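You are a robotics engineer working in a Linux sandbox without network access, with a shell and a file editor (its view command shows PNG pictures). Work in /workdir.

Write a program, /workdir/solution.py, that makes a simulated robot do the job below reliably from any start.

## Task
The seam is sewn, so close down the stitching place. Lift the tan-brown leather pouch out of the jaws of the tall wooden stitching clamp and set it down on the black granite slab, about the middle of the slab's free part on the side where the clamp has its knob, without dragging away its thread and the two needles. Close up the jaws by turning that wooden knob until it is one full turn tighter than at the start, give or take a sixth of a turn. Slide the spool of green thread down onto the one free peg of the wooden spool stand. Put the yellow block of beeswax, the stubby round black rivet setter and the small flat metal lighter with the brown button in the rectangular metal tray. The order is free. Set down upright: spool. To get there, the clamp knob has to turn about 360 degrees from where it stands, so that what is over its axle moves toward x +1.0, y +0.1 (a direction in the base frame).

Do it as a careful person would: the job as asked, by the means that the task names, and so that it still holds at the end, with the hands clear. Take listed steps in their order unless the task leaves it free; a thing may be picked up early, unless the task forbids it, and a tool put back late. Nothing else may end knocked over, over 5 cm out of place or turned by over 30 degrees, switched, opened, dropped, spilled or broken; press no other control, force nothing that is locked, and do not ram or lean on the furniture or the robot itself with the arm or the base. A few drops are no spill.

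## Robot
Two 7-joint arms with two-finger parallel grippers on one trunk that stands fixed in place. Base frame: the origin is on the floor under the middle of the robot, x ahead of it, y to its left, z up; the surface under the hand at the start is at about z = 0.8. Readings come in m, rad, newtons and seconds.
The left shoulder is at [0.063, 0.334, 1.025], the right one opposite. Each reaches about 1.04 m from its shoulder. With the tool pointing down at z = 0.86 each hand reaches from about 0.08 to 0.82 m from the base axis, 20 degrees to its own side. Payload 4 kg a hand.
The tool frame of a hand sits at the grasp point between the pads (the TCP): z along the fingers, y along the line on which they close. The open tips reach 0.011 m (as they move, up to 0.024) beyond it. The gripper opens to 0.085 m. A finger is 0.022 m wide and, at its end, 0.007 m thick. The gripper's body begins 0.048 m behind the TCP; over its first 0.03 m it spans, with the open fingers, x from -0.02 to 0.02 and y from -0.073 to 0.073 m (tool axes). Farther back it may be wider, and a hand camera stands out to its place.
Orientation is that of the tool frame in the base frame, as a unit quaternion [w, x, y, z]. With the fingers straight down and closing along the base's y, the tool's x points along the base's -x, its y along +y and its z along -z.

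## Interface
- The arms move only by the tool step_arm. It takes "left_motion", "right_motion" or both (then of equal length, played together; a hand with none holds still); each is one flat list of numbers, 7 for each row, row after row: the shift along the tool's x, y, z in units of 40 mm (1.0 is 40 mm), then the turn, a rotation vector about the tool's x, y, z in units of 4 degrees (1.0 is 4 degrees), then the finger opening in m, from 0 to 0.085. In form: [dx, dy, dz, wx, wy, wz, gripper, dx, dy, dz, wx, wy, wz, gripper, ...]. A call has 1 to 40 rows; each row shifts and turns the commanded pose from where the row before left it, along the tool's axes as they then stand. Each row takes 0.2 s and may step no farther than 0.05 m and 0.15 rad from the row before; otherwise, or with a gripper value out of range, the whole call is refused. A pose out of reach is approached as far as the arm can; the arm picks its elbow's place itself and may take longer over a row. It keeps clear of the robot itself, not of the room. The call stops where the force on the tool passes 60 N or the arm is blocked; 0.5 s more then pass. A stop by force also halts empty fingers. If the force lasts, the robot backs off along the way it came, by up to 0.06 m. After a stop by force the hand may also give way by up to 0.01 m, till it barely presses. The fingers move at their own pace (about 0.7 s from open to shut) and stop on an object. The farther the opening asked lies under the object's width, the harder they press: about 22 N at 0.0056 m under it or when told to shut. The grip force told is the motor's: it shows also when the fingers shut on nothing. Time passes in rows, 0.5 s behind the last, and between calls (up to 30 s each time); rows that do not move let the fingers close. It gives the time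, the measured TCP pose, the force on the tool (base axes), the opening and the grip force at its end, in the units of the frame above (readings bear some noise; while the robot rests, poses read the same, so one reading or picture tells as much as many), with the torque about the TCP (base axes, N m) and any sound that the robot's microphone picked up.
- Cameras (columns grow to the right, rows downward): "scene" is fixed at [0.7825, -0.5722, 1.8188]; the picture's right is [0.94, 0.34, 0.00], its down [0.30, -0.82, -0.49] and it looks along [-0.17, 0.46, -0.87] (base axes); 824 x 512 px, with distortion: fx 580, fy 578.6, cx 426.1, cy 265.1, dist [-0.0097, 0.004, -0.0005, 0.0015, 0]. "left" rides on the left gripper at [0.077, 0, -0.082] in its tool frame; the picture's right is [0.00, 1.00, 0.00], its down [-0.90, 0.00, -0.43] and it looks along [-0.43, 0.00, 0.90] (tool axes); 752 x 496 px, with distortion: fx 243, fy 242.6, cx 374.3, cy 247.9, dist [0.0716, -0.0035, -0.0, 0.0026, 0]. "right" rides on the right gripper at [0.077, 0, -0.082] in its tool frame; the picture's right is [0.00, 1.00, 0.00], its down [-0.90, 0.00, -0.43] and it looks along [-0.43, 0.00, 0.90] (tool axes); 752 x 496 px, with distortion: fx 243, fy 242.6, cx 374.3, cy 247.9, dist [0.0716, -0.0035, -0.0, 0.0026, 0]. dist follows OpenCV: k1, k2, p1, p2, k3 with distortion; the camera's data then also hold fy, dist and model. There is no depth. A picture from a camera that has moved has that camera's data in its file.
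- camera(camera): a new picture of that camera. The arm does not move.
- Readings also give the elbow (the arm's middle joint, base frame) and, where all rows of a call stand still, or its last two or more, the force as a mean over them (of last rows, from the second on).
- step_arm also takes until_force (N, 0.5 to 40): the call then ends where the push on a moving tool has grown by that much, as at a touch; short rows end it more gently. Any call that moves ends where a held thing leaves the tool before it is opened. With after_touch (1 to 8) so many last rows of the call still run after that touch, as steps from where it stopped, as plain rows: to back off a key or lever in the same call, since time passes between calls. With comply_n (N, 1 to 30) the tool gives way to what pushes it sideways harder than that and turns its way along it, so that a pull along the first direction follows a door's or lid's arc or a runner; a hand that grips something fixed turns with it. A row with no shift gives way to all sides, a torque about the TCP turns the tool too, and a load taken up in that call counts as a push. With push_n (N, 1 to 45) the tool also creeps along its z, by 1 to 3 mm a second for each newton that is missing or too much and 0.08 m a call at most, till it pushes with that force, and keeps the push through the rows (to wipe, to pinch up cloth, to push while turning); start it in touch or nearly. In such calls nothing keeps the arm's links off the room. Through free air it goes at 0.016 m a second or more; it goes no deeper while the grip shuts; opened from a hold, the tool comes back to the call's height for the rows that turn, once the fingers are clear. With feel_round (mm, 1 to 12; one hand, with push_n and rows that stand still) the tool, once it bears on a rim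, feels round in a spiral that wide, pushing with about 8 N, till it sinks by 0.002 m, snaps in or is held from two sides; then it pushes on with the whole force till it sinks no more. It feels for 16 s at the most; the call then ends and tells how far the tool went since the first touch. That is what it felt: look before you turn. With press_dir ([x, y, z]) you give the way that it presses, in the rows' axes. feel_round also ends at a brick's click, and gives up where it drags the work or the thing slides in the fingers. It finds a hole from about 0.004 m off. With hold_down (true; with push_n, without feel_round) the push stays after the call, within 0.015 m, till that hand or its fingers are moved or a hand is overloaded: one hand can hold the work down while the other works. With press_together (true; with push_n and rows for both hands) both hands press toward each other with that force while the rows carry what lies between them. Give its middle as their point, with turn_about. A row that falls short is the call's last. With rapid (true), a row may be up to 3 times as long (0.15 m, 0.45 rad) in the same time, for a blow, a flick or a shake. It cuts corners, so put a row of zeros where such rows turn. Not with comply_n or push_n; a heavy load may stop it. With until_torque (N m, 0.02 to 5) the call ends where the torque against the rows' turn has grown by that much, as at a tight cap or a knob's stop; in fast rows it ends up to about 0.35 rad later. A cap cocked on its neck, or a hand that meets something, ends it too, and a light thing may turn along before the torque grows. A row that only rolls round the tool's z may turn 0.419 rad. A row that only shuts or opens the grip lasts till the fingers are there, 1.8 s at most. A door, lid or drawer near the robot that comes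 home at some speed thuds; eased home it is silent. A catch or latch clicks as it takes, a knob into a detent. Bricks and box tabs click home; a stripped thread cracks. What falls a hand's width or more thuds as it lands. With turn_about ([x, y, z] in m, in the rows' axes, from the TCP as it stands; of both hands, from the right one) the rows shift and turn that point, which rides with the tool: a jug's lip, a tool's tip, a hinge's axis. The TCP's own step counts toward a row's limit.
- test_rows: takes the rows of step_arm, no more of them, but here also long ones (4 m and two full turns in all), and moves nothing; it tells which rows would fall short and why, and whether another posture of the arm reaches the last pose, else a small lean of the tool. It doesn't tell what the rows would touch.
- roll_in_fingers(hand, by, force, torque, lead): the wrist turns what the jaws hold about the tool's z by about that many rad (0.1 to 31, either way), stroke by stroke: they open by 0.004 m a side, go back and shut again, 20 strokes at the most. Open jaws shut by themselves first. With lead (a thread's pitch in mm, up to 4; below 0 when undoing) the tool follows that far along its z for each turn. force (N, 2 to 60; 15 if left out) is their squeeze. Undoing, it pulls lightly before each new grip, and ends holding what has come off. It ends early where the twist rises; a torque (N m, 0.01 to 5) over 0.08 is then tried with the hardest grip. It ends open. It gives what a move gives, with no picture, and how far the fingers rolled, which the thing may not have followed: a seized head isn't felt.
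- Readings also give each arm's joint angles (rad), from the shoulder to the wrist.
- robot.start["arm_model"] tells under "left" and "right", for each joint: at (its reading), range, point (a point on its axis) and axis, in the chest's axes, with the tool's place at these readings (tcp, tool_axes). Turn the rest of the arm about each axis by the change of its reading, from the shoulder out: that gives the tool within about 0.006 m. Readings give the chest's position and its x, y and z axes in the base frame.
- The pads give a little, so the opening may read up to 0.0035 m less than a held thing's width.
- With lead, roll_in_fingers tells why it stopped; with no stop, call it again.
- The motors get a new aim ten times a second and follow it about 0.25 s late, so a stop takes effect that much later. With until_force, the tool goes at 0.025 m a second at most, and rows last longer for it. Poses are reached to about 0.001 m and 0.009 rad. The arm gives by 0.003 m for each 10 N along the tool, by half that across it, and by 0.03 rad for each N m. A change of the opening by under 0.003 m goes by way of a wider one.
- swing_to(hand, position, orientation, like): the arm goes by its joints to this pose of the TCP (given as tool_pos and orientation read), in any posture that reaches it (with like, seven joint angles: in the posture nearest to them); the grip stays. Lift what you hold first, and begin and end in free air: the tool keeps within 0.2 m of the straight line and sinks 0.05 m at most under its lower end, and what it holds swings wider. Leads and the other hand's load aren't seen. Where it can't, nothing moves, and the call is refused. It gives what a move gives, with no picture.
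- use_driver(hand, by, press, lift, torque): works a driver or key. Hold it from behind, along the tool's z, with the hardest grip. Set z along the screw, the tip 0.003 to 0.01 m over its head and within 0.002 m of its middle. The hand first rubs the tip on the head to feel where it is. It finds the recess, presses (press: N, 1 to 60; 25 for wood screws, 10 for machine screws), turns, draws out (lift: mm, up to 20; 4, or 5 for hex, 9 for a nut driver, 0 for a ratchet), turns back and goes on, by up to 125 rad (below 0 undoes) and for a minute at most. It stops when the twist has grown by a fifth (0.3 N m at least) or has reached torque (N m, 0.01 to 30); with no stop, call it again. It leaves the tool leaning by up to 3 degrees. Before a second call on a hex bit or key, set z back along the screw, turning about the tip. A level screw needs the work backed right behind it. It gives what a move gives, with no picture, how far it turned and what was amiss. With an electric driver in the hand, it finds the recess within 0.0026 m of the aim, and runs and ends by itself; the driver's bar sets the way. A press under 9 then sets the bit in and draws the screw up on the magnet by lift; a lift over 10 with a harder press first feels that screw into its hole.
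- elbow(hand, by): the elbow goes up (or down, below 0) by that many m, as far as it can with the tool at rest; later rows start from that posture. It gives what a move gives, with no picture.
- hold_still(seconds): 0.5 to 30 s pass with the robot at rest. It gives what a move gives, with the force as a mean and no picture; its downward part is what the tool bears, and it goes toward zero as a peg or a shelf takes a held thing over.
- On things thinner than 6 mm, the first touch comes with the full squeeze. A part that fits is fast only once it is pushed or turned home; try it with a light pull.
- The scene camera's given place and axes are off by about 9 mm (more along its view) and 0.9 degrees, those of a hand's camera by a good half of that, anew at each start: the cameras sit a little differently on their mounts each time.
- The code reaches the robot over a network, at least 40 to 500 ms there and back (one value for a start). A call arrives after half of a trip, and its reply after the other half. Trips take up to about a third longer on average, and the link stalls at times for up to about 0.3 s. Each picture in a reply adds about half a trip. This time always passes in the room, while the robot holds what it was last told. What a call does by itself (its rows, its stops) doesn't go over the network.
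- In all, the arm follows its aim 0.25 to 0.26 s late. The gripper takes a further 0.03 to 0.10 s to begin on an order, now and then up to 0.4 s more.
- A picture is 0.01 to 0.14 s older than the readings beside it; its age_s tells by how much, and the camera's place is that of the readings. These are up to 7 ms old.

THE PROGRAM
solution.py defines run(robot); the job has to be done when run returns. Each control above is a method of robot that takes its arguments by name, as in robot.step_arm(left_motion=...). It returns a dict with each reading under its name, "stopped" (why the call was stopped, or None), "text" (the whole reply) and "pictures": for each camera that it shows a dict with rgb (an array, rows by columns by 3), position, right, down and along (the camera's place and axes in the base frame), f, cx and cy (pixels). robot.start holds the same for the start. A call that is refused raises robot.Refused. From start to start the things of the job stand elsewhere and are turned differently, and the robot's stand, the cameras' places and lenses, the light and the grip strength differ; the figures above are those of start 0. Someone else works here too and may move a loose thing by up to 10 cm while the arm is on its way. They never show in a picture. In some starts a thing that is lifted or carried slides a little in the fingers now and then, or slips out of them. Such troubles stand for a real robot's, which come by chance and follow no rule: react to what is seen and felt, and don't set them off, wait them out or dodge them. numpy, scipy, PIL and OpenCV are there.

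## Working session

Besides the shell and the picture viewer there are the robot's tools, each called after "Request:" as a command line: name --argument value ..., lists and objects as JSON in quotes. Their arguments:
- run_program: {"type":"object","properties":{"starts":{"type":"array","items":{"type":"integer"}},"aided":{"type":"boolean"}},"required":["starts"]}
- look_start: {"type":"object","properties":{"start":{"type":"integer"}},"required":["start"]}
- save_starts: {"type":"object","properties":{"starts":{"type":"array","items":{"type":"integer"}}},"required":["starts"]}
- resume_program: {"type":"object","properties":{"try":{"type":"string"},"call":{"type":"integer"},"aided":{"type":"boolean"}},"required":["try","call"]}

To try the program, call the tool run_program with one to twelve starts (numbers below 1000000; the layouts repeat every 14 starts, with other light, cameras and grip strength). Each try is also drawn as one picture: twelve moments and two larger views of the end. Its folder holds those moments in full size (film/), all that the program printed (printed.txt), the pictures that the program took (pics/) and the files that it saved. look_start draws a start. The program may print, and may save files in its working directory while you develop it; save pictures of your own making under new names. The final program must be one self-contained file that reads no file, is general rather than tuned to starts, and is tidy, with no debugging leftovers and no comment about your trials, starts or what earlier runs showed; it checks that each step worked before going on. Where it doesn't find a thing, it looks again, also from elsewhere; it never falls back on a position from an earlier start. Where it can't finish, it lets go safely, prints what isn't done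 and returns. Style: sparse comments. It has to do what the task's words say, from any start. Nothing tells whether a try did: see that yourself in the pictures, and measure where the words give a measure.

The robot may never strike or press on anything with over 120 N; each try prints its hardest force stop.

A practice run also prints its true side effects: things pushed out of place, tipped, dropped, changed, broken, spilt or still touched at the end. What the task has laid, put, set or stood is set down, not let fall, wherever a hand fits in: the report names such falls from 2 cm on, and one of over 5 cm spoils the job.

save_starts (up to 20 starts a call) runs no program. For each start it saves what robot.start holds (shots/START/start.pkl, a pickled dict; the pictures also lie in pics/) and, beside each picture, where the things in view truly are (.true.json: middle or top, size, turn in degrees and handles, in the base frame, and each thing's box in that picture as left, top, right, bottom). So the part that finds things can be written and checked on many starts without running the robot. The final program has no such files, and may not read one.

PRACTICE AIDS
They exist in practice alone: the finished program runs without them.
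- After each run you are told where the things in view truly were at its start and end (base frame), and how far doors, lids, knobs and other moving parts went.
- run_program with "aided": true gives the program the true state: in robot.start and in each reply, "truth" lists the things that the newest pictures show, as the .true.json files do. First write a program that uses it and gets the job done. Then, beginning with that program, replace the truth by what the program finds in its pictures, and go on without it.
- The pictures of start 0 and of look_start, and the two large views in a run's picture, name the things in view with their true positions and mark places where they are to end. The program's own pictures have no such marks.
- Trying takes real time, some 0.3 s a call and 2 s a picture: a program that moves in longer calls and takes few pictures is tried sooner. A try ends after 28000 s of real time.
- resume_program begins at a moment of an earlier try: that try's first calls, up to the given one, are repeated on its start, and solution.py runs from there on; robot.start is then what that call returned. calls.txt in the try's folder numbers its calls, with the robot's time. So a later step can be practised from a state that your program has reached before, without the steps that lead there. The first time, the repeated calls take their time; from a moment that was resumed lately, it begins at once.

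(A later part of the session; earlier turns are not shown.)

```bash
cd /workdir; cat src/60_hands.py
```

```text
# Ahead of the shoulder, outward of it, height, yaw outward and tilt.
SURVEY = [(0.32, 0.10, 1.22, 0, 28), (0.28, 0.02, 1.14, 50, 3), (0.42, -0.08, 1.13, -10, 52),
          (0.32, -0.22, 1.15, -75, 10), (0.38, -0.26, 1.24, -10, 30)]
SECOND_SURVEY = [(0.42, 0.02, 1.2, 20, 35), (0.22, -0.1, 1.16, -20, 15), (0.34, 0.12, 1.16, 40, 30),
                 (0.42, -0.2, 1.2, -35, 40)]

Grasp = namedtuple("Grasp", "arm p R opening width")
# What a hand holds: its name, its box in the tool frame, its width and a pose in which to put it down safely.
Load = namedtuple("Load", "name solid width haven")


def hand_for(held, centre, axes):
    """The tool pose that brings a held box to this place."""
    R = axes @ held.axes.T
    return centre - R @ held.centre, R


def is_toppled(solid):
    return np.allclose(solid.half * 2, TOPPLED.size)


class Hands:
    """Moving about the bench, looking, and taking hold of loose things."""

    def __init__(self, robot):
        self.robot = robot
        self.arms = Arm(robot, "left"), Arm(robot, "right")
        self.bench = Bench()
        self.overview, self.tried = [], []

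    def room(self, arm, p, R, solids=None, **hand):
        return arm.room(p, R, self.bench.solids() if solids is None else solids, self.bench.level, **hand)

    def room_over(self, arm, p, R, rises, opening, solids=None):
        """The least room at these heights over a pose."""
        return min(self.room(arm, p + UP * rise, R, solids, opening=opening) for rise in rises)

    def nearest(self, point):
        return sorted(self.arms, key=lambda arm: apart(arm.shoulder, point))

    def route(self, arm, p, R, solids):
        """The lowest and shortest way that keeps clear of the solids, or at its ends as clear as these are."""
        (p0, R0), load = arm.aim, arm.load.solid.corners() if arm.load else None
        ends = [(q, max(self.room(arm, q, axes, solids, load=load), -0.02) - 0.002) for q, axes in ((p0, R0), (p, R))]
        low = self.bench.level + 0.085 if apart(p, p0) > 0.1 else 0
        inmost = min([p0[0], p[0]] + [solid.centre[0] for solid in self.bench.solids()]) if arm.load else 0.25
        vias = [None] + [np.array([x, y, 0]) for x in np.arange(inmost, 0.8, 0.06) for y in np.linspace(p0[1], p[1], 7)]

        def cost(option):
            rise, via = option
            return 5 * rise + (apart(p0, p) if via is None else apart(p0, via) + apart(via, p) + 0.01)

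        def clear(q, axes):
            needed = min([0.015] + [room + apart(q, end) / 2 for end, room in ends])
            return self.room(arm, q, axes, solids, load=load) >= needed

        for rise, via in sorted(itertools.product((0, 0.03, 0.07, 0.15, 0.28), vias), key=cost):
            z0, z1 = (max(q[2], max(low, min(p0[2], p[2])) + rise) for q in (p0, p))
            poses = [(at_height(p0, z0), R0), (at_height(p, z1), R), (p, R)]
            if via is not None:
                turning = arm.way(poses[1:2])
                poses.insert(1, (at_height(via, (z0 + z1) / 2), turning[len(turning) // 2 - 1][1]))
            if all(clear(*pose) for step in (0.06, 0.008) for pose in arm.way(poses, step)[::-1]):
                return arm.way(poses)
        print('  noway', arm.side, p0, [np.round(np.array(x) / DEG) for x in arm.twist(p0, R0)], p, [np.round(np.array(x) / DEG) for x in arm.twist(p, R)], ends, np.round([self.room(arm, *pose, solids, load=load) for pose in arm.way([(p, R)])], 3))  # DEBUG
        raise NoWay(f"no clear way for the {arm.side} arm")

    def back_out(self, arm, solids):
        """Edge away from whatever hems the hand in."""
        load = arm.load.solid.corners() if arm.load else None
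        steps = [unit(way) * 0.03 for way in itertools.product((-1, 0, 1), (-1, 0, 1), (0, 1)) if any(way)]
        for _ in range(5):
            p, R = arm.aim
            rooms = [[self.room(arm, p + step * t, R, solids, load=load) for t in (0, 0.5, 1)] for step in steps]
            best = np.sum(rooms, axis=1).argmax()
            now, _, then = rooms[best]
            print('  back out', steps[best].round(3), np.round(rooms[best], 3))  # DEBUG
            if now > 0.08 or then < now + 0.002 or arm.feel(steps[best], 10):
                return

    def travel(self, arm, p, R):
        """Go to a pose, with the other arm out of the way."""
        other = self.arms[arm is self.arms[0]]
        if np.linalg.norm(other.p - other.home[0]) > 0.03 and p is not arm.home[0]:
            self.park(other)
        solids = self.bench.solids() + [Solid(other.p + UP * 0.15, (0.2, 0.2, 0.36), np.eye(3))]
        try:
            way = self.route(arm, p, R, solids)
        except NoWay:
            self.back_out(arm, solids)
            way = self.route(arm, p, R, solids)
        arm.path(way, rest=2)
        self.check_hold(arm)

    def park(self, arm):
        if np.linalg.norm(arm.p - arm.home[0]) > 0.02:
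            self.travel(arm, *arm.home)
        arm.unwind()

    def survey(self, places):
        """Pictures of the whole bench from both hands; the first ones also tell how the cameras sit."""
        views, levels = [], []
        for arm in self.arms:
            if self.bench.level is None:
                arm.unwind()
            else:
                self.park(arm)
        for arm in self.arms:
            arm.grip, own = OPEN, []
            for x, y, z, yaw, tilt in places:
                pose = at_height(arm.shoulder + [x, y * arm.sign, 0], z), downward(yaw * DEG * arm.sign, tilt * DEG)
                arm.path(arm.way([pose]), rest=3)
                own.append(arm.look())
            arm.path(arm.way([arm.home]))
            if self.bench.level is None:
                arm.mount, level = calibrate(own)
                levels.append(level)
            views += own
        if levels:
            self.bench.level = np.mean(levels)
        self.overview = views
        return views

    def locate(self, *wanted):
        """Survey the bench, from further places if need be, until these parts of it are known; gives the pictures."""
        views = []
        for places in (SURVEY, SECOND_SURVEY, None):
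            missing = [name for name in wanted if not self.bench.knows(name)]
            if not missing:
                return views
            if places is None:
                raise Trouble(f"the {missing[0]} is nowhere to be seen")
            views += self.survey(places)
            self.bench.fill_in(views)

    def lookouts(self, point, height, arms, R):
        for back, extra, arm in itertools.product((0, 0.04, 0.1), (0, 0.03, 0.07), arms):
            out = bearing(point - arm.shoulder)
            leans = [downward(out + turn * DEG, tilt * DEG)
                     for tilt in (10, 25, 0, 40) for turn in (0, 45, -45, 90, -90)]
            for axes in ([] if R is None else [R]) + leans:
                p = point + UP * (height + extra) - heading(out) * back - axes @ CAMERA
                if self.room(arm, p, axes) > 0.015:
                    yield arm, p, axes

    def look_at(self, point, height, arm=None, R=None):
        """A picture from about straight above a point."""
        for arm, p, axes in itertools.islice(self.lookouts(point, height, [arm] if arm else self.nearest(point), R), 8):
            with contextlib.suppress(NoWay):
                self.travel(arm, p, axes)
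                return arm.look()
        raise Trouble("no place to look from")

    def seek(self, name):
        """Look for a loose thing near where it was, then all over the bench, and closely at what may be it."""
        bench = self.bench
        near = bench.loose.pop(name, None)
        if near and bench.find_loose(name, [self.look_at(near.centre, 0.3)], near.centre, 0.22):
            return
        for places in (SURVEY, SECOND_SURVEY):
            views = self.survey(places)
            if bench.find_loose(name, views):
                return
            for hint in bench.hints:
                with contextlib.suppress(Trouble):
                    if bench.find_loose(name, views + [self.look_at(hint, 0.18)], hint, 0.03):
                        return
            bench.fallen.add(name)
        raise Trouble(f"the {name} is nowhere to be seen")

    def grasps(self, name, arms):
        """The grasps of a loose thing that are within reach and clear of its neighbours, the best first."""
        solid, rest, solids = self.bench.loose[name], self.bench.rests[name], self.bench.solids(but=name)
        options = []
        for arm, grip, flip in itertools.product(arms, rest.grips, (0, 180)):
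            for tilt in np.array(grip.tilts) * DEG:
                R = downward(solid.yaw + (grip.turn + flip) * DEG, tilt)
                lowest = solid.bottom + rest.tips + 0.011 * np.sin(abs(tilt))
                depth = (solid.centre[2] - lowest) / -R[2, 2] - tip_reach(grip.width)
                p = solid.centre + solid.axes @ [grip.along, grip.across, 0] + R[:, 2] * depth
                tries = sum(key == (name, arm) and np.trace(R.T @ before) > 2.95 for key, before in self.tried)
                cost = grip.cost + 2.9 * abs(tilt) + abs(arm.twist(p, R)[1]) / 2 + apart(p, arm.shoulder) + 2 * tries
                for spare in (0.016, 0.011, 0.007):
                    grasp = Grasp(arm, p, R, grip.width + spare, grip.width)
                    room = self.room_over(arm, p, R, (0, 0.02, 0.065), grasp.opening, solids)
                    if room > 0.002:
                        options.append((cost - 400 * min(room, spare / 2), grasp))
        return [grasp for _, grasp in sorted(options, key=lambda option: option[0])]

    def held_box(self, name, p, R):
        """A loose thing in the frame of a hand at this pose, its z to end up upward; a slanting hand rights a spool."""
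        held = self.bench.loose[name].seen_from(p, R)
        if is_toppled(held) and R[2, 2] > -0.9:
            return Solid(held.centre, held.half[::-1] * 2, held.axes @ rot([0, 90 * DEG, 0]))
        return held

    def choose(self, name, places, arms):
        """The best grasp that serves one of the places; a place gives a pose to put a held box down in, or None."""
        for place, grasp in itertools.product(places, self.grasps(name, arms)):
            if place(grasp.arm, self.held_box(name, grasp.p, grasp.R), grasp.width):
                return grasp
        return None

    def pick(self, name, *places):
        """Look closely, take hold and lift; gives the arm that holds the thing."""
        bench = self.bench
        if name not in bench.loose:
            self.seek(name)
        for _ in range(7):
            grasp, before = self.choose(name, places, self.arms), bench.loose[name].centre
            R = grasp.R if grasp and bench.rests[name] is not TOPPLED else None
            view = self.look_at(before, 0.17, grasp and grasp.arm, R)
            if bench.slab.distance(before) < 0.05 and bench.floor_at(before) == bench.level:
                bench.refine_slab(view)
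            if bench.tray and bench.tray.distance(before) < 0.03:
                bench.find_tray([view], 0.03)
            if not bench.find_loose(name, [view], before, 0.11):
                self.seek(name)
            if apart(bench.loose[name].centre, before) < 0.015:
                for other, solid in list(bench.loose.items()):
                    if other != name and apart(solid.centre, before) < 0.16:
                        bench.find_loose(other, [view], solid.centre, 0.11)
                grasp = grasp and self.choose(name, places, [grasp.arm]) or self.choose(name, places, self.arms)
                if grasp is None:
                    self.make_way(name)
                elif self.take(name, grasp):
                    return grasp.arm
        raise Trouble(f"no hold on the {name}")

    def spare_pose(self, arm, held, width):
        """A bare spot of the bench within easy reach of both arms."""
        bench, solids = self.bench, self.bench.solids()
        middle = np.array([0.42, 0, bench.level])
        spots = [middle + [x, y, 0] for x in np.arange(-0.12, 0.19, 0.03) for y in np.arange(-0.3, 0.31, 0.03)]
        around = np.array([heading(k * 45 * DEG) * r for k in range(8) for r in (0.02, 0.05)])
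        for spot in sorted(spots, key=lambda spot: apart(spot, middle)):
            if min(solid.distance(spot) for solid in solids) < 0.06:
                continue
            if not all(bare(*tone) for tone in tones_at(self.overview, spot + around)):
                continue
            turns = np.arange(0, 360, 30) * DEG
            if is_toppled(held):
                turns = [t for t in turns if self.room_over(arm, spot, downward(t, -35 * DEG), [0.025], 0.056) > 0.005]
            poses = [hand_for(held, spot + UP * held.half[2], rot(UP * turn)) for turn in turns]
            poses = [(p, R) for p, R in poses if self.room_over(arm, p, R, (0, 0.06), width + 0.01) > 0.01]
            if poses:
                return arm.easiest(poses)
        return None

    def fetch(self, name, *places):
        """Pick a thing up so that it can go to one of the places; if need be, it changes hands by way of the bench."""
        for _ in range(4):
            arm = self.pick(name, *places, self.spare_pose)
            load = arm.load
            if any(place(arm, load.solid, load.width) for place in places):
                return arm
            print('  relay', name)  # DEBUG
            arm.load = load._replace(haven=self.spare_pose(arm, load.solid, load.width) or load.haven)
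            self.put_down(arm)
        raise Trouble(f"no hand can bring the {name} to its place")

    def put_down(self, arm):
        p, R = arm.load.haven
        if apart(arm.p, p) > 0.01:
            self.travel(arm, p + UP * 0.04, R)
        arm.feel(-UP * (arm.p[2] - p[2] + 0.006), 3)
        self.let_go(arm)

    def let_go(self, arm):
        """Open the hand, and note where to look for what it held."""
        bench, name, held = self.bench, arm.load.name, arm.load.solid.carried_by(arm.p, arm.R)
        if name == "spool":
            bench.spool_trail = arm.trail, held.axes[:, held.half.argmax()]
        rest = bench.rests[name] = RESTS[name][0]
        bench.loose[name] = standing(Match(1, held.centre, held.yaw), rest.size, bench.floor_at(held.centre))
        self.release(arm, 0.008, 0.06)

    def take(self, name, grasp):
        bench, arm = self.bench, grasp.arm
        solid, rest = bench.loose[name], bench.rests[name]
        over = min(rest.size[2], 0.034) + 0.012
        self.tried.append(((name, arm), grasp.R))
        print('  take', name, arm.side, grasp.p.round(4), np.round(arm.twist(grasp.p, grasp.R)[0] / DEG), round(arm.twist(grasp.p, grasp.R)[1] / DEG), grasp.opening)  # DEBUG
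        arm.fingers(grasp.opening)
        self.travel(arm, grasp.p + UP * over, grasp.R)
        arm.trim(grasp.p + UP * over, grasp.R)
        top = at_height(solid.centre, solid.bottom + rest.plane)
        pattern = rest.pattern if solid.bottom < bench.level + 0.005 else rest.pattern.outlined()
        match = pattern.find([arm.look().without(bench.hiding(name, solid.bottom))], top, 0.012, solid.yaw, 0.2)[0]
        print('  again', round(match.score, 2), (match.p - top).round(4), round((match.angle - solid.yaw) / DEG))  # DEBUG
        if rest is not TOPPLED and (match.score < 0.5 * rest.least or apart(match.p, top) > 0.008):
            return False
        touched = arm.feel(-UP * over)
        if touched: print('  touched', (arm.p - grasp.p).round(4), arm.force)  # DEBUG
        if not touched or arm.p[2] < grasp.p[2] + 0.004:
            if touched:
                arm.shift(UP * 0.002)
            arm.fingers(0)
            print('  grip', touched, (arm.p - grasp.p).round(4), arm.width, arm.force)  # DEBUG
            if 0.7 * grasp.width < arm.width < grasp.width + 0.004:
                p = arm.p + grasp.R[:, 1] * ((grasp.p - arm.p) @ grasp.R[:, 1])
                arm.load = Load(name, self.held_box(name, p, grasp.R), arm.width, (p, grasp.R))
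                del bench.loose[name]
                bench.stowed.pop(name, None)
                arm.shift(UP * 0.04, step=0.012)
                self.check_hold(arm)
                return True
            arm.fingers(grasp.opening)
        arm.shift(UP * over, step=0.01)
        return False

    @staticmethod
    def holds(arm):
        return arm.width > max(0.5 * arm.load.width, arm.load.width - 0.008)

    def check_hold(self, arm):
        if arm.load and not self.holds(arm):
            raise Trouble(f"the {arm.load.name} slipped out")

    def lower(self, arm, p, R, over, shifts, slack):
        """Feel the load down to a pose, and beside it if it meets something early; gives the height that is left."""
        tried = []

        def probe(shift):
            start = p + shift + UP * over
            raised = at_height(arm.aim[0], max(start[2], arm.aim[0][2]))
            arm.path([(raised, arm.aim[1]), (start, R)], step=0.012, rest=2)
            arm.trim(start, R)
            touched = arm.feel(-UP * (over + 0.007), 3)
            print('  down', touched, (arm.p - p).round(4), arm.width, arm.force)  # DEBUG
            self.check_hold(arm)
            return arm.p[2] - p[2] if touched else -1

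        for shift in [np.zeros(3)] + shifts:
            tried.append((probe(shift), shift))
            if tried[-1][0] < slack:
                return tried[-1][0]
        return probe(min(tried, key=lambda t: t[0])[1])

    def release(self, arm, spare, rise):
        arm.fingers(arm.width + spare)
        arm.load = None
        arm.shift(UP * rise, step=0.01)

    def make_way(self, name):
        """Roll the setter off the slab's side with the shut finger tips, so that a finger fits in between."""
        bench, solid = self.bench, self.bench.loose[name]
        if name != "setter" or not 0.005 < bench.slab.distance(at_height(solid.centre, bench.level + 0.01)) < 0.035:
            raise Trouble(f"no room to grip the {name}")
        away = max(solid.axes[:, 1], -solid.axes[:, 1], key=lambda d: bench.slab.distance(solid.centre + d * 0.01))
        lead = np.clip(bench.slab.distance(solid.centre) - 0.016, -0.002, 0.005)
        top = solid.centre - solid.axes[:, 0] * 0.009 + UP * solid.half[2] - away * lead
        for tilt, flip, arm in itertools.product((8, 15, 22, 32), (0, np.pi), self.nearest(top)):
            R = downward(solid.yaw + flip, tilt * DEG)
            p = top - R @ [-0.011, 0, tip_reach(0)]
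            if self.room_over(arm, p, R, (0, 0.03, 0.065), 0, bench.solids(but=name)) > 0.002:
                arm.fingers(0)
                self.travel(arm, p + UP * 0.025, R)
                arm.trim(p + UP * 0.025, R)
                if arm.feel(-UP * 0.029, 3) and abs(arm.p[2] - p[2]) < 0.005:
                    print('  roll', arm.side, tilt, (arm.p - p).round(4), arm.force)  # DEBUG
                    pressed = arm.p - UP * 0.0012
                    arm.path([(pressed, R), (pressed + away * 2 * (lead + 0.006), R)], step=0.002, rest=1)
                    print('  rolled', (arm.p - p).round(4), arm.force)  # DEBUG
                    arm.shift(UP * 0.004, step=0.001)
                arm.shift(UP * 0.03)
                return arm.fingers(0.04)
        raise Trouble(f"the {name} is out of reach")
```

```bash
cd /workdir; cat src/50_bench.py; sed -n 150,260p runs/025_start1065/dbg.txt | grep -v "find pouch\|find setter" | head -40; cat runs/025_start1065/calls.txt | tail -120 | head -70
```

```text
def standing(match, size, floor):
    return Solid(at_height(match.p, floor + size[2] / 2), size, rot(UP * match.angle))


def facing(match, angle):
    """The match of a thing with like ends, turned end for end if it then points nearer to this angle."""
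    return match._replace(angle=angle + wrap(match.angle - angle, np.pi))


class Bench:
    """What is known of the things on the bench."""

    def __init__(self):
        self.level = self.slab = self.clamp = self.stand = self.tray = None
        self.free_peg = self.spool_trail = None
        self.loose, self.rests = {}, {}
        self.stowed, self.fallen, self.doubted, self.hints = {}, set(), set(), []

    def knows(self, part):
        return getattr(self, part) is not None and part not in self.doubted

    def doubt(self, part, why):
        """Have a part looked for anew; till it is found, the hands keep clear of its old place."""
        self.doubted.add(part)
        return Trouble(why)

    def middle(self, height):
        return np.array([0.55, 0.1, self.level + height])

    def fill_in(self, views):
        """Find whatever is not known yet."""
        if self.slab is None:
            self.find_slab(views)
        if self.slab and self.clamp is None:
            self.find_clamp(views)
        if not self.knows("stand"):
            self.find_stand(views)
        if not self.knows("tray"):
            self.find_tray(views)

    def find_slab(self, views):
        match = SLAB.find(views, self.middle(0.03) + [0.25, 0, 0], 0.45)[0]
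        if match.score > 0.4:
            self.slab = standing(match, (0.304, 0.455, 0.03), self.level)

    def refine_slab(self, view):
        match = SLAB.find([view], self.slab.centre + UP * 0.015, 0.004, self.slab.yaw)[0]
        if apart(match.p, self.slab.centre) < 0.008:
            self.slab = standing(match, self.slab.half * 2, self.level)

    def find_clamp(self, views):
        """The clamp stands by the slab and leans over it; its own frame has its origin in the knob."""
        views = [view.without([self.slab]) for view in views]
        for match in FOOT.find(views, at_height(self.slab.centre, self.level + 0.017), 0.36, count=6):
            ahead = bearing(self.slab.centre - match.p)
            yaw = facing(match, ahead).angle
            if match.score > 0.25 and self.slab.distance(match.p) < 0.13 and abs(yaw - ahead) < 0.7:
                axes = rot(UP * yaw)
                self.clamp = Solid(match.p + axes @ [0.0955, -0.0505, 0.063], (0.064, 0.028, 0.064), axes)
                return

    def find_stand(self, views):
        match = BOARD.find(views, self.middle(0.014), 0.55)[0]
        stand = standing(match, (0.38, 0.07, 0.014), self.level)
        tops = [stand.centre + stand.axes @ [along, 0, 0.054] for along in PEGS]
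        free = [i for i, top in enumerate(tops) if PEGGED.find(views, top, 0.004)[0].score < 0.45]
        if match.score > 0.55 and len(free) <= 1:
            self.stand, self.free_peg = stand, free[0] if free else None
            self.doubted.discard("stand")

    def peg(self, i):
        """Where a peg stands on the board."""
        return self.stand.centre + self.stand.axes @ [PEGS[i], 0, 0.007]

    def refine_stand(self, view):
        """Set the stand's place by the spools next to the free peg."""
        others = sorted(range(len(PEGS)), key=lambda i: abs(i - self.free_peg))[1:3]
        tops = [self.peg(i) + UP * 0.047 for i in others]
        shifts = [match.p - top for top in tops for match in PEGGED.find([view], top, 0.006) if match.score > 0.5]
        if shifts:
            self.stand.centre += np.mean(shifts, axis=0)
        return bool(shifts)

    def find_tray(self, views, reach=None):
        """Find the tray anywhere, or again within reach of where it was."""
        origin = self.tray.centre + UP * 0.015 if reach else self.middle(0.03)
        match = TRAY.find(views, origin, reach or 0.6)[0]
        print('  tray', round(match.score, 2), (match.p - origin).round(4))  # DEBUG
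        found = match.score > (0.4 if reach and apart(match.p, origin) < 0.008 else 0.6)
        if found:
            before = self.tray.yaw if self.tray else bearing(match.p - [0.06, -0.33, 0]) - np.pi / 2
            self.tray = standing(facing(match, before), (0.13, 0.09, 0.03), self.level)
            self.doubted.discard("tray")
        return found

    def ways_to_lie(self, name):
        return RESTS[name] if name in self.fallen else RESTS[name][:1]

    def find_stowed(self, name, view):
        """Tells whether a thing is seen inside the tray, and notes where it lies there."""
        tray, floor, laid = self.tray, self.level + 0.004, self.stowed.get(name)
        others = [solid for other, solid in self.stowed.items() if other != name]
        for rest in self.ways_to_lie(name):
            origin = at_height(tray.centre, floor + rest.plane)
            for match in rest.pattern.outlined().find([view], origin, 0.055, count=4):
                solid = standing(match, rest.size, floor).seen_from(tray.centre, tray.axes)
                least = rest.least + (-0.15 if laid and apart(laid.centre, solid.centre) < 0.012 else 0.05)
                inside = (abs(solid.centre[:2]) < tray.half[:2] - 0.007).all()
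                print('  in tray', name, round(match.score, 2), solid.centre[:2].round(3))  # DEBUG
                if match.score > least and inside and all(other.distance(solid.centre) > 0 for other in others):
                    self.stowed[name] = solid
                    self.loose.pop(name, None)
                    return True
        return False

    def floor_at(self, p):
        """The height of what a thing would lie on at this place."""
        beneath = filter(None, [self.slab, self.stand, self.clamp and self.foot()])
        return max([self.level] + [solid.top for solid in beneath if solid.distance(at_height(p, solid.centre[2])) < 0])

    def hiding(self, name, floor):
        """The known things that might be taken for a loose one on this floor."""
        known = [self.slab if floor < self.level + 0.02 else None, self.tray] + self.stand_parts()[1:]
        return list(filter(None, known)) + [solid for other, solid in self.loose.items() if other != name]

    def find_loose(self, name, views, near=None, reach=0.6):
        found = []
        for floor in (self.level, self.slab.top)[:1 + (name in self.fallen)]:
            masked = [view.without(self.hiding(name, floor)) for view in views]
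            for rest in self.ways_to_lie(name):
                pattern = rest.pattern if floor == self.level else rest.pattern.outlined()
                origin = at_height(self.middle(0) if near is None else near, floor + rest.plane)
                for match in pattern.find(masked, origin, reach, count=3):
                    rise = self.floor_at(match.p) - floor
                    if 0 < rise < 0.02:
                        match = pattern.outlined().find(masked, match.p + UP * rise, 0.012)[0]
                    if 0 <= rise < 0.02:
                        found.append((match.score - rest.least, match, rest))
        print('  find', name, [(round(m.score, 2), m.p.round(4).tolist(), round(m.angle / DEG), RESTS[name].index(r)) for _, m, r in sorted(found, key=lambda f: -f[0])[:2]])  # DEBUG
        found.sort(key=lambda f: -f[0])
        self.hints = [match.p for margin, match, _ in found[:2] if margin > -0.15]
        for margin, match, rest in found:
            if margin > 0 and self.is_the(name, match, rest, views):
                if rest is TOPPLED and self.spool_trail:
                    match = self.top_first(match)
                self.loose[name], self.rests[name] = standing(match, rest.size, match.p[2] - rest.plane), rest
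                return True
        return False

    def top_first(self, match):
        """A toppled spool's ends look alike, but its top points the way it leant or away from where it came from."""
        trail, axis = self.spool_trail
        nearest = np.argmin([apart(p, match.p) for p in trail])
        ahead = bearing(match.p - trail[max(nearest - 1, 0)] + axis * 0.3)
        print('  top', (match.p - trail[max(nearest - 1, 0)]).round(3), axis.round(2), round((ahead + wrap(match.angle - ahead, np.pi)) / DEG))  # DEBUG
        return facing(match, ahead)

    def is_the(self, name, match, rest, views):
        """Tell a thing from others of its kind: the pouch by its place, the spool by its thread."""
        if name == "pouch":
            return self.slab.distance(match.p) < 0.1
        if rest is TOPPLED:
            return green(*tones_at(views, match.p[None] + UP * 0.015)[0])
        core = match.p - np.outer([0.022, 0.028, 0.034], UP)
        return name != "spool" or len(views) == 1 or any(
            green(*view.tone_at(core + unit(at_height(view.p - match.p, 0)) * 0.017)) for view in views)

    def stand_parts(self):
        if self.stand is None:
            return []
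        widths = [0.01 if i == self.free_peg else 0.041 for i in range(len(PEGS))]
        return [self.stand] + [self.stand.part((along, 0, 0.031), (w, w, 0.048)) for along, w in zip(PEGS, widths)]

    def foot(self):
        return self.clamp.part((-0.0955, 0.0505, -0.0715), (0.127, 0.169, 0.017))

    def clamp_parts(self):
        if self.clamp is None:
            return []
        jaws = self.clamp.part((0.04, 0.048, 0.055), (0.34, 0.072, 0.055))
        jaws.axes = jaws.axes @ rot([0, -45 * DEG, 0])
        return [self.clamp, jaws, self.foot(), self.clamp.part((-0.065, 0.048, -0.045), (0.08, 0.135, 0.06)),
                self.clamp.part((0.145, 0.044, 0.172), (0.11, 0.045, 0.07))]

    def room_in_tray(self, points):
        """How far points, given in the tray's frame, are from its walls and from what lies in it."""
        room = np.where(points[..., 2] < 0.018, -plate(0.124, 0.084, 0.007)(points[..., 0], points[..., 1]), 1)
        return functools.reduce(np.minimum, (solid.distance(points) for solid in self.stowed.values()), room)

    def solids(self, but=None):
        loose = [solid for name, solid in self.loose.items() if name != but]
        return list(filter(None, [self.slab, self.tray])) + self.clamp_parts() + self.stand_parts() + loose


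    [pic 52 right]
    [pic 53 right]
    [pic 54 right]
    [pic 55 right]
!! Trouble('no hold on the setter') 
## put the setter in the tray
    [pic 56 right]
    [pic 57 right]
    [pic 58 right]
    [pic 59 right]
    [pic 60 right]
    [pic 61 right]
    [pic 62 right]
!! Trouble('no hold on the setter') 
## put the setter in the tray
    [pic 63 right]
    [pic 64 right]
    [pic 65 right]
    [pic 66 right]
    [pic 67 right]
    [pic 68 right]
    [pic 69 right]
!! Trouble('no hold on the setter') 
## put the setter in the tray
    [pic 70 right]
    [pic 71 right]
    [pic 72 right]
    [pic 73 right]
    [pic 74 right]
    [pic 75 right]
    [pic 76 right]
!! Trouble('no hold on the setter') 
## draw the left hand back
## draw the right hand back
423 950.1 s step_arm
424 952.5 s step_arm
425 952.8 s camera
426 958.2 s step_arm
427 960.5 s step_arm
428 962.0 s step_arm
429 963.4 s step_arm
430 966.4 s step_arm
431 967.5 s step_arm
432 968.9 s step_arm
433 971.3 s step_arm
434 971.7 s camera
435 976.8 s step_arm
436 979.0 s step_arm
437 980.5 s step_arm
438 983.3 s step_arm
439 984.4 s step_arm
440 985.9 s step_arm
441 988.2 s step_arm
442 988.6 s camera
443 994.2 s step_arm
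444 996.6 s step_arm
445 998.1 s step_arm
446 1001.0 s step_arm
447 1002.1 s step_arm
448 1003.5 s step_arm
449 1005.8 s step_arm
450 1006.2 s camera
451 1011.3 s step_arm
452 1013.6 s step_arm
453 1015.2 s step_arm
454 1016.9 s step_arm
455 1019.8 s step_arm
456 1021.6 s step_arm
457 1023.8 s step_arm
458 1026.2 s step_arm
459 1026.5 s camera
460 1030.8 s step_arm
461 1033.0 s step_arm
462 1034.4 s step_arm
463 1037.3 s step_arm
464 1038.4 s step_arm
465 1039.8 s step_arm
466 1042.0 s step_arm
467 1042.3 s camera
468 1046.7 s step_arm
469 1049.1 s step_arm
470 1050.7 s step_arm
471 1052.2 s step_arm
472 1055.1 s step_arm
473 1056.1 s step_arm
474 1057.6 s step_arm
475 1060.0 s step_arm
476 1060.3 s camera
477 1065.4 s step_arm
478 1067.8 s step_arm
479 1069.3 s step_arm
480 1070.8 s step_arm
481 1073.7 s step_arm
482 1074.7 s step_arm
483 1076.2 s step_arm
484 1078.5 s step_arm
485 1078.8 s camera
486 1083.7 s step_arm
487 1086.0 s step_arm
488 1087.4 s step_arm
489 1088.9 s step_arm
490 1091.8 s step_arm
491 1093.6 s step_arm
492 1095.9 s step_arm
```

```bash
cd /workdir; cat src/70_job.py; cat src/45_looks.py
```

```text
TURN = 360 * DEG
POUCH = (0.108, 0.012, 0.052)


class Job(Hands):
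    def __init__(self, robot):
        super().__init__(robot)
        self.pouch_out = False
        self.turned, self.stroke, self.phase = 0.0, 0.0, None

    def look_round(self):
        views = self.locate("slab", "clamp")
        for name in ("setter", "lighter", "wax", "spool"):
            self.bench.find_loose(name, views)
        bench = self.bench  # DEBUG
        print('level', bench.level, 'knob', bench.clamp.centre.round(4), round(bench.clamp.yaw / DEG, 1), 'peg', bench.stand and bench.peg(bench.free_peg).round(4), 'tray', bench.tray and bench.tray.centre.round(4))  # DEBUG

    def pouch_goal(self):
        """The middle of the slab's free part beside the knob."""
        slab, clamp = self.bench.slab, self.bench.clamp
        axes = rot(UP * (clamp.yaw + wrap(slab.yaw - clamp.yaw, np.pi)))
        knob = (clamp.centre - slab.centre) @ axes
        return slab.centre + axes @ [0.04, (knob[1] - slab.half[1]) / 2 - 0.004, slab.half[2]]

    def pouch_plan(self, pouch, arms):
        """A grasp of the pouch's free end from which it can be lifted out and leant down on the slab."""
        solids, goal = self.bench.solids(), self.pouch_goal()
        p = pouch.centre + pouch.axes @ [-0.042, 0.0003, 0.014]
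        for lean, pitch, swing, arm in itertools.product((45, 38), (42, 36, 30), (0, -15, 15), arms):
            R = downward(pouch.yaw - BEND, (90 - pitch) * DEG)
            axes = rot(UP * swing * DEG) @ pouch.axes
            leant = axes @ rot([lean * DEG, 0, 0])
            down = hand_for(pouch.seen_from(p, R), goal + axes[:, 1] * 0.016 + leant[:, 2] * pouch.half[2], leant)
            above = [(p - R[:, 2] * 0.06, R), (p + UP * 0.065, R), (p + UP * 0.065 - pouch.axes[:, 1] * 0.1, R)]
            if all(arm.posture(*pose) for pose in above) and self.room(arm, *down, solids, opening=0.004) > 0.003:
                print('  pouch plan', arm.side, lean, pitch, swing)  # DEBUG
                return arm, p, R, down
        raise Trouble("the pouch is out of reach")

    def see_pouch(self, arm, pouch, p, R):
        """Look at the pouch's face and upper edge; tells whether it is in the jaws, and corrects its place."""
        across = pouch.axes[:, 1]
        self.travel(arm, p - R[:, 2] * 0.07 - across * 0.06, rot(UP * 28 * DEG) @ R)
        views = [arm.look()]
        face = views[0].tone_at([pouch.centre + pouch.axes @ [x, -0.003, z] for x in (-0.04, -0.03) for z in (0, 0.01)])
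        print('  face', face.round(2))  # DEBUG
        if not tanned(*face):
            return False
        arm.move(p - R[:, 2] * 0.06, R, rest=3)
        bend = pouch.centre + pouch.axes @ [-0.015, -0.0045, 0.026]
        match = SEAM.scan(views + [arm.look()], bend, np.eye(3), 0.006, [pouch.yaw], 0.0005)[0]
        print('  seam', round(match.score, 2), ((match.p - bend) @ pouch.axes).round(4))  # DEBUG
        if match.score > 0.85:
            pouch.centre += across * ((match.p - bend) @ across)
        return True

    def lift_pouch(self):
        """From the jaws to the slab; tells whether the pouch was in the jaws."""
        clamp = self.bench.clamp
        ahead, across = clamp.axes[:, 0], clamp.axes[:, 1]
        pouch = clamp.part((0.1473, 0.0345, 0.18), POUCH)
        arm, p, R, _ = self.pouch_plan(pouch, self.nearest(clamp.centre - across * 0.1))
        arm.fingers(0.04)
        if not self.see_pouch(arm, pouch, p, R):
            self.bench.find_clamp(self.survey(SURVEY))
            return False
        arm, p, R, down = self.pouch_plan(pouch, [arm])
        arm.fingers(0.028)
        arm.move(p - R[:, 2] * 0.045, R, rest=2)
        arm.trim(p - R[:, 2] * 0.045, R)
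        if arm.feel(R[:, 2] * 0.045):
            arm.shift(-R[:, 2] * 0.04, step=0.01)
            raise Trouble("the fingers met something on their way to the pouch")
        arm.fingers(0.012)
        arm.fingers(0)
        print('  pouch grip', arm.width, arm.force)  # DEBUG
        if not 0.0015 < arm.width < 0.009:
            arm.fingers(0.028)
            arm.shift(-R[:, 2] * 0.05, step=0.01)
            raise Trouble("no hold on the pouch")
        arm.load = Load("pouch", pouch.seen_from(p, R), arm.width, (p, R))
        if arm.feel(UP * 0.06, 15):
            raise Trouble("the pouch sticks in the jaws")
        self.check_hold(arm)
        arm.load = arm.load._replace(haven=down)
        self.pouch_out = True
        arm.shift(ahead * 0.02, step=0.01)
        arm.shift(-across * 0.1, step=0.012)
        self.check_hold(arm)
        arm.path(arm.way([(down[0] + UP * 0.04, down[1])]), step=0.015, turn=0.08, rest=2)
        self.check_hold(arm)
        arm.feel(-UP * 0.05, 3)
        print('  pouch down', (arm.p - down[0]).round(4), arm.width)  # DEBUG
        arm.fingers(0.016)
        arm.load = None
        arm.shift(-ahead * 0.02 - across * 0.03, step=0.004)
        arm.shift(UP * 0.08 - across * 0.02)
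        arm.fingers(OPEN)
        return True

    def slab_pose(self, arm, held, width):
        """The flat pouch at its place on the slab, lying along the clamp."""
        centre, solids = self.pouch_goal() + UP * held.half[2], self.bench.solids(but="pouch")
        for turn in (0, 180, 20, 200, -20, 160, 40, 220, -40, 140):
            p, R = hand_for(held, centre, rot(UP * turn * DEG) @ self.bench.clamp.axes)
            if self.room_over(arm, p, R, (0.005, 0.06), width + 0.01, solids) > 0.002:
                return p, R
        return None

    def lay_pouch(self):
        """Lift the pouch out and lay it down; if it has fallen or lies off its place, pick it up again."""
        bench = self.bench
        laid = not self.pouch_out and self.lift_pouch()
        bench.fallen.add("pouch")
        bench.loose["pouch"] = Solid(self.pouch_goal(), POUCH, np.eye(3))
        for _ in range(3):
            self.seek("pouch")
            self.pouch_out = True
            if laid and apart(bench.loose["pouch"].centre, self.pouch_goal()) < 0.03:
                return
            arm = self.fetch("pouch", self.slab_pose)
            arm.load = arm.load._replace(haven=self.slab_pose(arm, arm.load.solid, arm.load.width))
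            self.put_down(arm)
            laid = True
        raise Trouble("the pouch does not stay at its place")

    def knob_pose(self, angle, back=0.0):
        """The hand on the knob's star, slanting down at it so as to clear the bench, and turned with it."""
        knob, axle = self.bench.clamp.centre, self.bench.clamp.axes[:, 1]
        R = rot(axle * angle) @ frame(rot(axle * -30 * DEG) @ (axle * np.cos(18 * DEG) - UP * np.sin(18 * DEG)), UP)
        return knob + axle * (0.002 - back) - R[:, 2] * 0.017, R

    def read_knob(self, arm, reach):
        """See the star's place and phase, and count how far it has turned since it was last seen."""
        clamp = self.bench.clamp
        face = clamp.centre - clamp.axes[:, 1] * 0.0135
        match = STAR.find([arm.look()], face, reach, axes=np.column_stack([clamp.axes[:, 0], UP, -clamp.axes[:, 1]]))[0]
        print('  star', round(match.score, 2), ((match.p - face) @ clamp.axes).round(4), round(match.angle / DEG, 1), round(self.turned / DEG), arm.joints.round(1), arm.elbow[2])  # DEBUG
        if match.score < 0.35:
            arm.shift(-clamp.axes[:, 1] * 0.04)
            self.bench.find_clamp(self.survey(SURVEY))
            raise Trouble("the knob's star is not seen")
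        if self.phase is not None:
            self.turned += self.stroke + wrap(self.phase - match.angle - self.stroke, STAR.period)
        self.phase, self.stroke = match.angle, 0.0
        return match.p - face

    def turn_knob(self):
        if not self.pouch_out:
            raise Trouble("the pouch is still in the jaws")
        start, axle = -5 * DEG, self.bench.clamp.axes[:, 1]
        arm = next((a for a in self.arms if all(a.posture(*self.knob_pose(start, back)) for back in (0, 0.08))), None)
        if arm is None:
            raise Trouble("the knob is out of reach")
        arm.fingers(OPEN)
        self.travel(arm, *self.knob_pose(start, 0.075))
        arm.raise_elbow()
        arm.shift(np.zeros(3), rest=2)
        self.bench.clamp.centre += self.read_knob(arm, 0.01)
        for _ in range(20):
            left = TURN - self.turned
            if left < 10 * DEG:
                break
            stroke = min(left + 2 * DEG, 40 * DEG)
            arm.move(*self.knob_pose(start, 0.03), rest=1)
            arm.trim(*self.knob_pose(start, 0.03))
            if arm.feel(axle * 0.03, 5):
                arm.shift(-axle * 0.05)
                raise Trouble("the fingers met something on their way to the knob")
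            offset = arm.aim[0] - self.knob_pose(start)[0]
            arm.fingers(0.045)
            w = arm.width  # DEBUG
            if arm.width > 0.05:
                self.stroke = stroke / 2
                poses = [self.knob_pose(start + stroke * t) for t in np.linspace(0, 1, 9)[1:]]
                arm.path([(p + offset, R) for p, R in poses], until_torque=1.0)
                print('  stroke', w, arm.width, arm.force, arm.joints.round(1))  # DEBUG
            arm.fingers(OPEN)
            arm.path([(arm.aim[0] - axle * 0.035, arm.aim[1]), self.knob_pose(start, 0.05)], rest=2)
            self.read_knob(arm, 0.004)
        arm.shift(-axle * 0.04)
        self.park(arm)
        if abs(self.turned - TURN) > 30 * DEG:
            raise Trouble(f"the knob has turned {self.turned / DEG:.0f} degrees")

    def peg_pose(self, arm, held, width):
        """The spool on the free peg, with the fingers clear of its neighbours and the camera toward them."""
        if is_toppled(held):
            return None
        bench, solids = self.bench, self.bench.solids(but="spool")
        peg = bench.peg(bench.free_peg)
        row = unit(bench.peg(len(PEGS) - 1 - bench.free_peg) - peg)
        poses = [hand_for(held, peg + UP * 0.0235, rot(UP * turn * DEG)) for turn in range(0, 360, 10)]
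        poses = [(p, R) for p, R in poses if R[:, 0] @ row > 0.5 and arm.posture(p + UP * 0.07, R)]
        return arm.easiest([(p, R) for p, R in poses if self.room(arm, p, R, solids, opening=width + 0.01) > 0.004])

    def seat_spool(self):
        self.locate("stand")
        bench = self.bench
        if bench.free_peg is None and "spool" in bench.loose:
            raise bench.doubt("stand", "no free peg is seen")
        if bench.free_peg is None:
            return
        arm = self.fetch("spool", self.peg_pose)
        p, R = self.peg_pose(arm, arm.load.solid, arm.load.width)
        self.travel(arm, p + UP * 0.068, R)
        before = bench.stand.centre.copy()
        if not bench.refine_stand(arm.look()):
            raise bench.doubt("stand", "the spool stand is not where it was")
        print('  stand', (bench.stand.centre - before).round(4), bench.peg(bench.free_peg).round(4), round(arm.twist(p, R)[1] / DEG))  # DEBUG
        x, y = unit(at_height(R[:, 0], 0)), R[:, 1]
        beside = [0.0035 * shift for shift in (x, -x, y, -y, 2 * x, -2 * x, 3 * x, -3 * x)]
        if not -0.006 < self.lower(arm, p + bench.stand.centre - before, R, 0.056, beside, 0.02) < 0.02:
            arm.shift(UP * (p[2] + 0.068 - arm.p[2]), step=0.01)
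            raise Trouble("the spool does not go onto the peg")
        self.release(arm, 0.01, 0.07)
        top = bench.peg(bench.free_peg) + UP * 0.047
        match = PEGGED.find([arm.look()], top, 0.008)[0]
        print('  seated', round(match.score, 2), (match.p - top).round(4))  # DEBUG
        if match.score < 0.4 or apart(match.p, top) > 0.006:
            raise bench.doubt("stand", "the spool is not seen on its peg")
        bench.free_peg = None

    def tray_pose(self, arm, held, width, least=-0.002):
        """A place in the tray with room for the fingers; the first things go into the corners of one long side."""
        bench, tray = self.bench, self.bench.tray
        spheres = hand_spheres(round(width + 0.004, 3))
        points = np.r_[spheres[spheres[:, 3] == 0, :3], held.corners()]
        spots = np.array([(i * 0.002, j * 0.002, held.half[2] - 0.011) for i in range(-22, 23) for j in range(-14, 15)])
        pull, options = ((1, 1, 0), (-1, 1, 0), (0, 0, 0))[min(len(bench.stowed), 2)], []
        for turn in (0, 90, 180, 270):
            p, R = hand_for(held, np.zeros(3), rot(UP * turn * DEG))
            if width * abs(R[1, 1]) > 0.046:
                continue  # the opening fingers would wedge between the long walls
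            room = bench.room_in_tray(spots[:, None] + p + points @ R.T).min(1)
            worth = 20 * np.minimum(room, 0.0035 if any(pull) else 0.008) + spots @ pull + 0.02 * abs(R[0, 1])
            best = worth.argmax()
            pose = tray.centre + tray.axes @ (spots[best] + p), tray.axes @ R
            solids = [solid for solid in bench.solids() if solid is not tray]
            if self.room_over(arm, *pose, (0, 0.06), width + 0.006, solids) > 0.003:
                options.append((worth[best] - 0.002 * abs(arm.twist(*pose)[1]), room[best], pose))
        _, room, pose = max(options, key=lambda option: option[0], default=(0, -1, None))
        self.dbg_room = room  # DEBUG
        return pose if room > least else None

    def see_tray(self, arm=None, R=None):
        """Look into the tray, from higher up if it has been moved."""
        bench, found = self.bench, True
        for _ in range(4):
            before = bench.tray.centre
            view = self.look_at(before, 0.16 if found else 0.3, arm, R)
            found = bench.find_tray([view], 0.12)
            if found and apart(before, bench.tray.centre) < 0.02:
                return view
        raise bench.doubt("tray", "the tray is not where it was")

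    def stow(self, name):
        self.locate("tray")
        bench = self.bench
        if name not in bench.loose or bench.tray.distance(bench.loose[name].centre) < 0.02:
            if bench.find_stowed(name, self.see_tray()):
                return
        arm = self.fetch(name, functools.partial(self.tray_pose, least=0.002), self.tray_pose)
        held = arm.load.solid
        self.see_tray(arm, self.tray_pose(arm, held, arm.load.width)[1])
        pose = self.tray_pose(arm, held, arm.load.width)
        if pose is None:
            raise Trouble(f"no place for the {name} in the tray")
        p, R = pose
        print('  spot', ((p + R @ held.centre - bench.tray.centre) @ bench.tray.axes).round(3), round(self.dbg_room, 4), round(wrap(bearing(R[:, 0]) - bench.tray.yaw) / DEG), 'tray', bench.tray.centre.round(4), round(bench.tray.yaw / DEG, 1))  # DEBUG
        self.travel(arm, p + UP * 0.045, R)
        x = unit(at_height(R[:, 0], 0))
        x *= np.sign(x @ (bench.tray.centre - p - R @ held.centre))
        beside = [x * 0.004, R[:, 1] * 0.004, R[:, 1] * -0.004, x * 0.01]
        if not -0.006 < self.lower(arm, p, R, 0.04, beside, 0.008) < 0.016:
            arm.shift(UP * 0.025)
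            raise Trouble(f"the {name} does not go down into the tray")
        laid = held.carried_by(at_height(arm.p, p[2]), R)
        self.release(arm, 0.006, 0.06)
        bench.stowed[name] = laid.seen_from(bench.tray.centre, bench.tray.axes)
        if not bench.find_stowed(name, self.see_tray(arm, R)):
            raise Trouble(f"the {name} is not seen in the tray")

    def recover(self):
        """Put down what a hand still holds: where it is safe, or else right below."""
        for arm in self.arms:
            if arm.load and self.holds(arm):
                with contextlib.suppress(Trouble, self.robot.Refused):
                    self.put_down(arm)
            if arm.load:
                self.bench.fallen.add(arm.load.name)
                with contextlib.suppress(Trouble, self.robot.Refused):
                    if self.holds(arm):
                        arm.feel(-UP * (arm.p[2] - self.bench.level - 0.015), 3)
                with contextlib.suppress(Trouble, self.robot.Refused):
                    self.let_go(arm)
                arm.load = None

    def attempt(self, label, step):
        """Try a step up to three times, and tell whether it has worked."""
        for _ in range(3):
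            try:
                print('##', label)  # DEBUG
                step()
                return True
            except Exception as trouble:
                print(f"While trying to {label}: {trouble}")
                print('!!', repr(trouble), '' if isinstance(trouble, Trouble) else __import__('traceback').format_exc())  # DEBUG
                self.recover()
        return False


def run(robot):
    job = Job(robot)
    steps = [("lay the pouch on the slab", job.lay_pouch), ("turn the knob", job.turn_knob),
             ("put the spool on its peg", job.seat_spool)]
    for name in ("wax", "lighter", "setter"):
        steps.append((f"put the {name} in the tray", functools.partial(job.stow, name)))
    if job.attempt("find the clamp and the slab", job.look_round):
        for _ in range(2):  # a step that fails may work once the other things are out of the way
            steps = [step for step in steps if not job.attempt(*step)]
    for arm in job.arms:
        last = f"draw the {arm.side} hand back", functools.partial(job.park, arm)
        steps += [] if job.attempt(*last) else [last]
    for label, _ in steps:
        print(f"Not done: {label}")
BLACK, STEEL, YELLOW = (-1.3, -0.1, -0.15), (-0.3, -0.1, -0.3), (-0.4, 0.42, 1.45)
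WHITE, HOLE, GREEN = (-0.05, -0.12, -0.08), (-1.0, -0.05, 0.1), (-1.0, -0.7, -0.1)
WOOD, LEATHER = (-0.55, 0.45, 0.45), (-0.4, 1.15, 1.5)
PEGS = 0.06 * (np.arange(6) - 2.5)


def black(light, red, yellow):
    return (light < -0.55) & (abs(red + 0.08) < 0.28) & (abs(yellow + 0.35) < 0.7)


def grey(light, red, yellow):
    return (red < 0.03) & (red > -0.45) & (yellow < -0.03) & (yellow > -0.7)


def drab(light, red, yellow):
    return (abs(red) < 0.35) & (abs(yellow + 0.1) < 0.5)


def wooden(light, red, yellow):
    return (light < -0.2) & (light > -1.1) & (red > 0.12) & (red < 0.7) & (yellow > 0.1) & (yellow < 0.9)


def waxen(light, red, yellow):
    return (yellow > 0.9) & (red < 0.45 * yellow)


def white(light, red, yellow):
    return (light > -0.6) & (red < 0.03)


def bare(light, red, yellow):
    return (light > -0.3) & (abs(red) < 0.2) & (abs(yellow) < 0.3)


def green(light, red, yellow):
    return (red < -0.3) & (light < -0.4)


def tanned(light, red, yellow):
    return (red > 0.7) & (yellow > 0.8)


SLAB = Pattern(0.275, 0.005, np.pi, 0, black, (plate(0.304, 0.455, 0.008), BLACK))
FOOT = Pattern(0.107, 0.003, np.pi, 1, wooden, (plate(0.127, 0.169), WOOD))
BOARD = Pattern(0.194, 0.004, np.pi, 1, None, (plate(0.38, 0.07, 0.003), WOOD))
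TRAY = Pattern(0.078, 0.003, np.pi, 1, grey, (plate(0.125, 0.085, 0.009), BLACK))
FLANGE = Pattern(0.021, 0.0015, 0, 0.7, white, (disc(0.041), (0.2, -0.12, -0.08)), (disc(0.0125), HOLE))
PEGGED = Pattern(0.021, 0.0015, 0, 0.7, None, *FLANGE.patches)
WAX = Pattern(0.03, 0.003, np.pi, 0, waxen, (plate(0.05, 0.03, 0.003), YELLOW))
WAX_EDGE = Pattern(0.027, 0.003, np.pi, 0, waxen, (plate(0.05, 0.018, 0.003), YELLOW))
WAX_END = Pattern(0.018, 0.002, np.pi, 0, waxen, (plate(0.03, 0.018, 0.003), YELLOW))
LIGHTERS = {side: Pattern(0.025, 0.0017, 2 * np.pi, 0.7, drab, (plate(0.041, 0.0145), STEEL),
                          (plate(0.013, 0.0145, at=(-0.014, 0)), BLACK),
                          (plate(0.008, 0.009, at=(0.0167, 0.0065 * side)), BLACK))
            for side in (1, -1)}
SETTER = Pattern(0.025, 0.002, 2 * np.pi, 0.4, black, (plate(0.044, 0.012), BLACK),
                 (plate(0.025, 0.0195, at=(-0.0105, 0)), BLACK))
BARREL = Pattern(0.031, 0.002, np.pi, 0.4, None, (plate(0.047, 0.041), WHITE), (plate(0.039, 0.041), (0, 0, 0)),
                 (plate(0.039, 0.036), GREEN))
FLAT_POUCH = Pattern(0.06, 0.003, np.pi, 1, tanned, (plate(0.107, 0.052, 0.003), LEATHER))
STAR = Pattern(0.031, 0.0012, 72 * DEG, 1, None, (star, WOOD), (disc(0.0205), BLACK))
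SEAM = Pattern(0.05, 0.001, 2 * np.pi, 1, None, (bent_strip, WOOD))

# One way for a loose thing to lie: its pattern and that pattern's height, the score that counts as found, its size,
# its grips and how far above its base the finger tips stay.
Rest = namedtuple("Rest", "pattern plane least size grips tips", defaults=(0.0025,))
Grip = namedtuple("Grip", "width turn along across cost tilts", defaults=(0, 0, 0, 0, (0, 12, 22, 32)))
TOPPLED = Rest(BARREL, 0.022, 0.5, (0.047, 0.041, 0.041),
               [Grip(0.04, tilts=(-35, -28)), Grip(0.04, cost=9, tilts=(0, 12, 22)),
                Grip(0.047, 90, cost=9, tilts=(0, 12))])
# The first is the usual way; the others are looked for only after a fall.
RESTS = {
    "setter": [Rest(SETTER, 0.01, 0.6, (0.044, 0.0195, 0.0195),
                    [Grip(0.0195, along=-0.007)] + [Grip(0.044, 90, across=k, cost=1) for k in (0, 0.004, -0.004)])],
    "lighter": [Rest(pattern, 0.011, 0.5, (0.042, 0.02, 0.013),
                     [Grip(0.0145, along=-0.004), Grip(0.042, 90, across=-0.003 * side, cost=9)])
                for side, pattern in LIGHTERS.items()],
    "wax": [Rest(WAX, 0.013, 0.55, (0.05, 0.03, 0.018), [Grip(0.03), Grip(0.05, 90, cost=3)]),
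            Rest(WAX_EDGE, 0.025, 0.55, (0.05, 0.018, 0.03), [Grip(0.018), Grip(0.05, 90, cost=3)]),
            Rest(WAX_END, 0.045, 0.55, (0.03, 0.018, 0.05), [Grip(0.018), Grip(0.03, 90)], 0.016)],
    "spool": [Rest(FLANGE, 0.047, 0.58, (0.041, 0.041, 0.047),
                   [Grip(0.041, turn) for turn in range(0, 180, 15)], 0.013), TOPPLED],
    "pouch": [Rest(FLAT_POUCH, 0.009, 0.5, (0.108, 0.052, 0.012),
                   [Grip(0.052, along=k, cost=10 * abs(k), tilts=(0, 12, 22, 32, 42, 52))
                    for k in (0, 0.015, -0.015, 0.03, -0.03)])],
}
```

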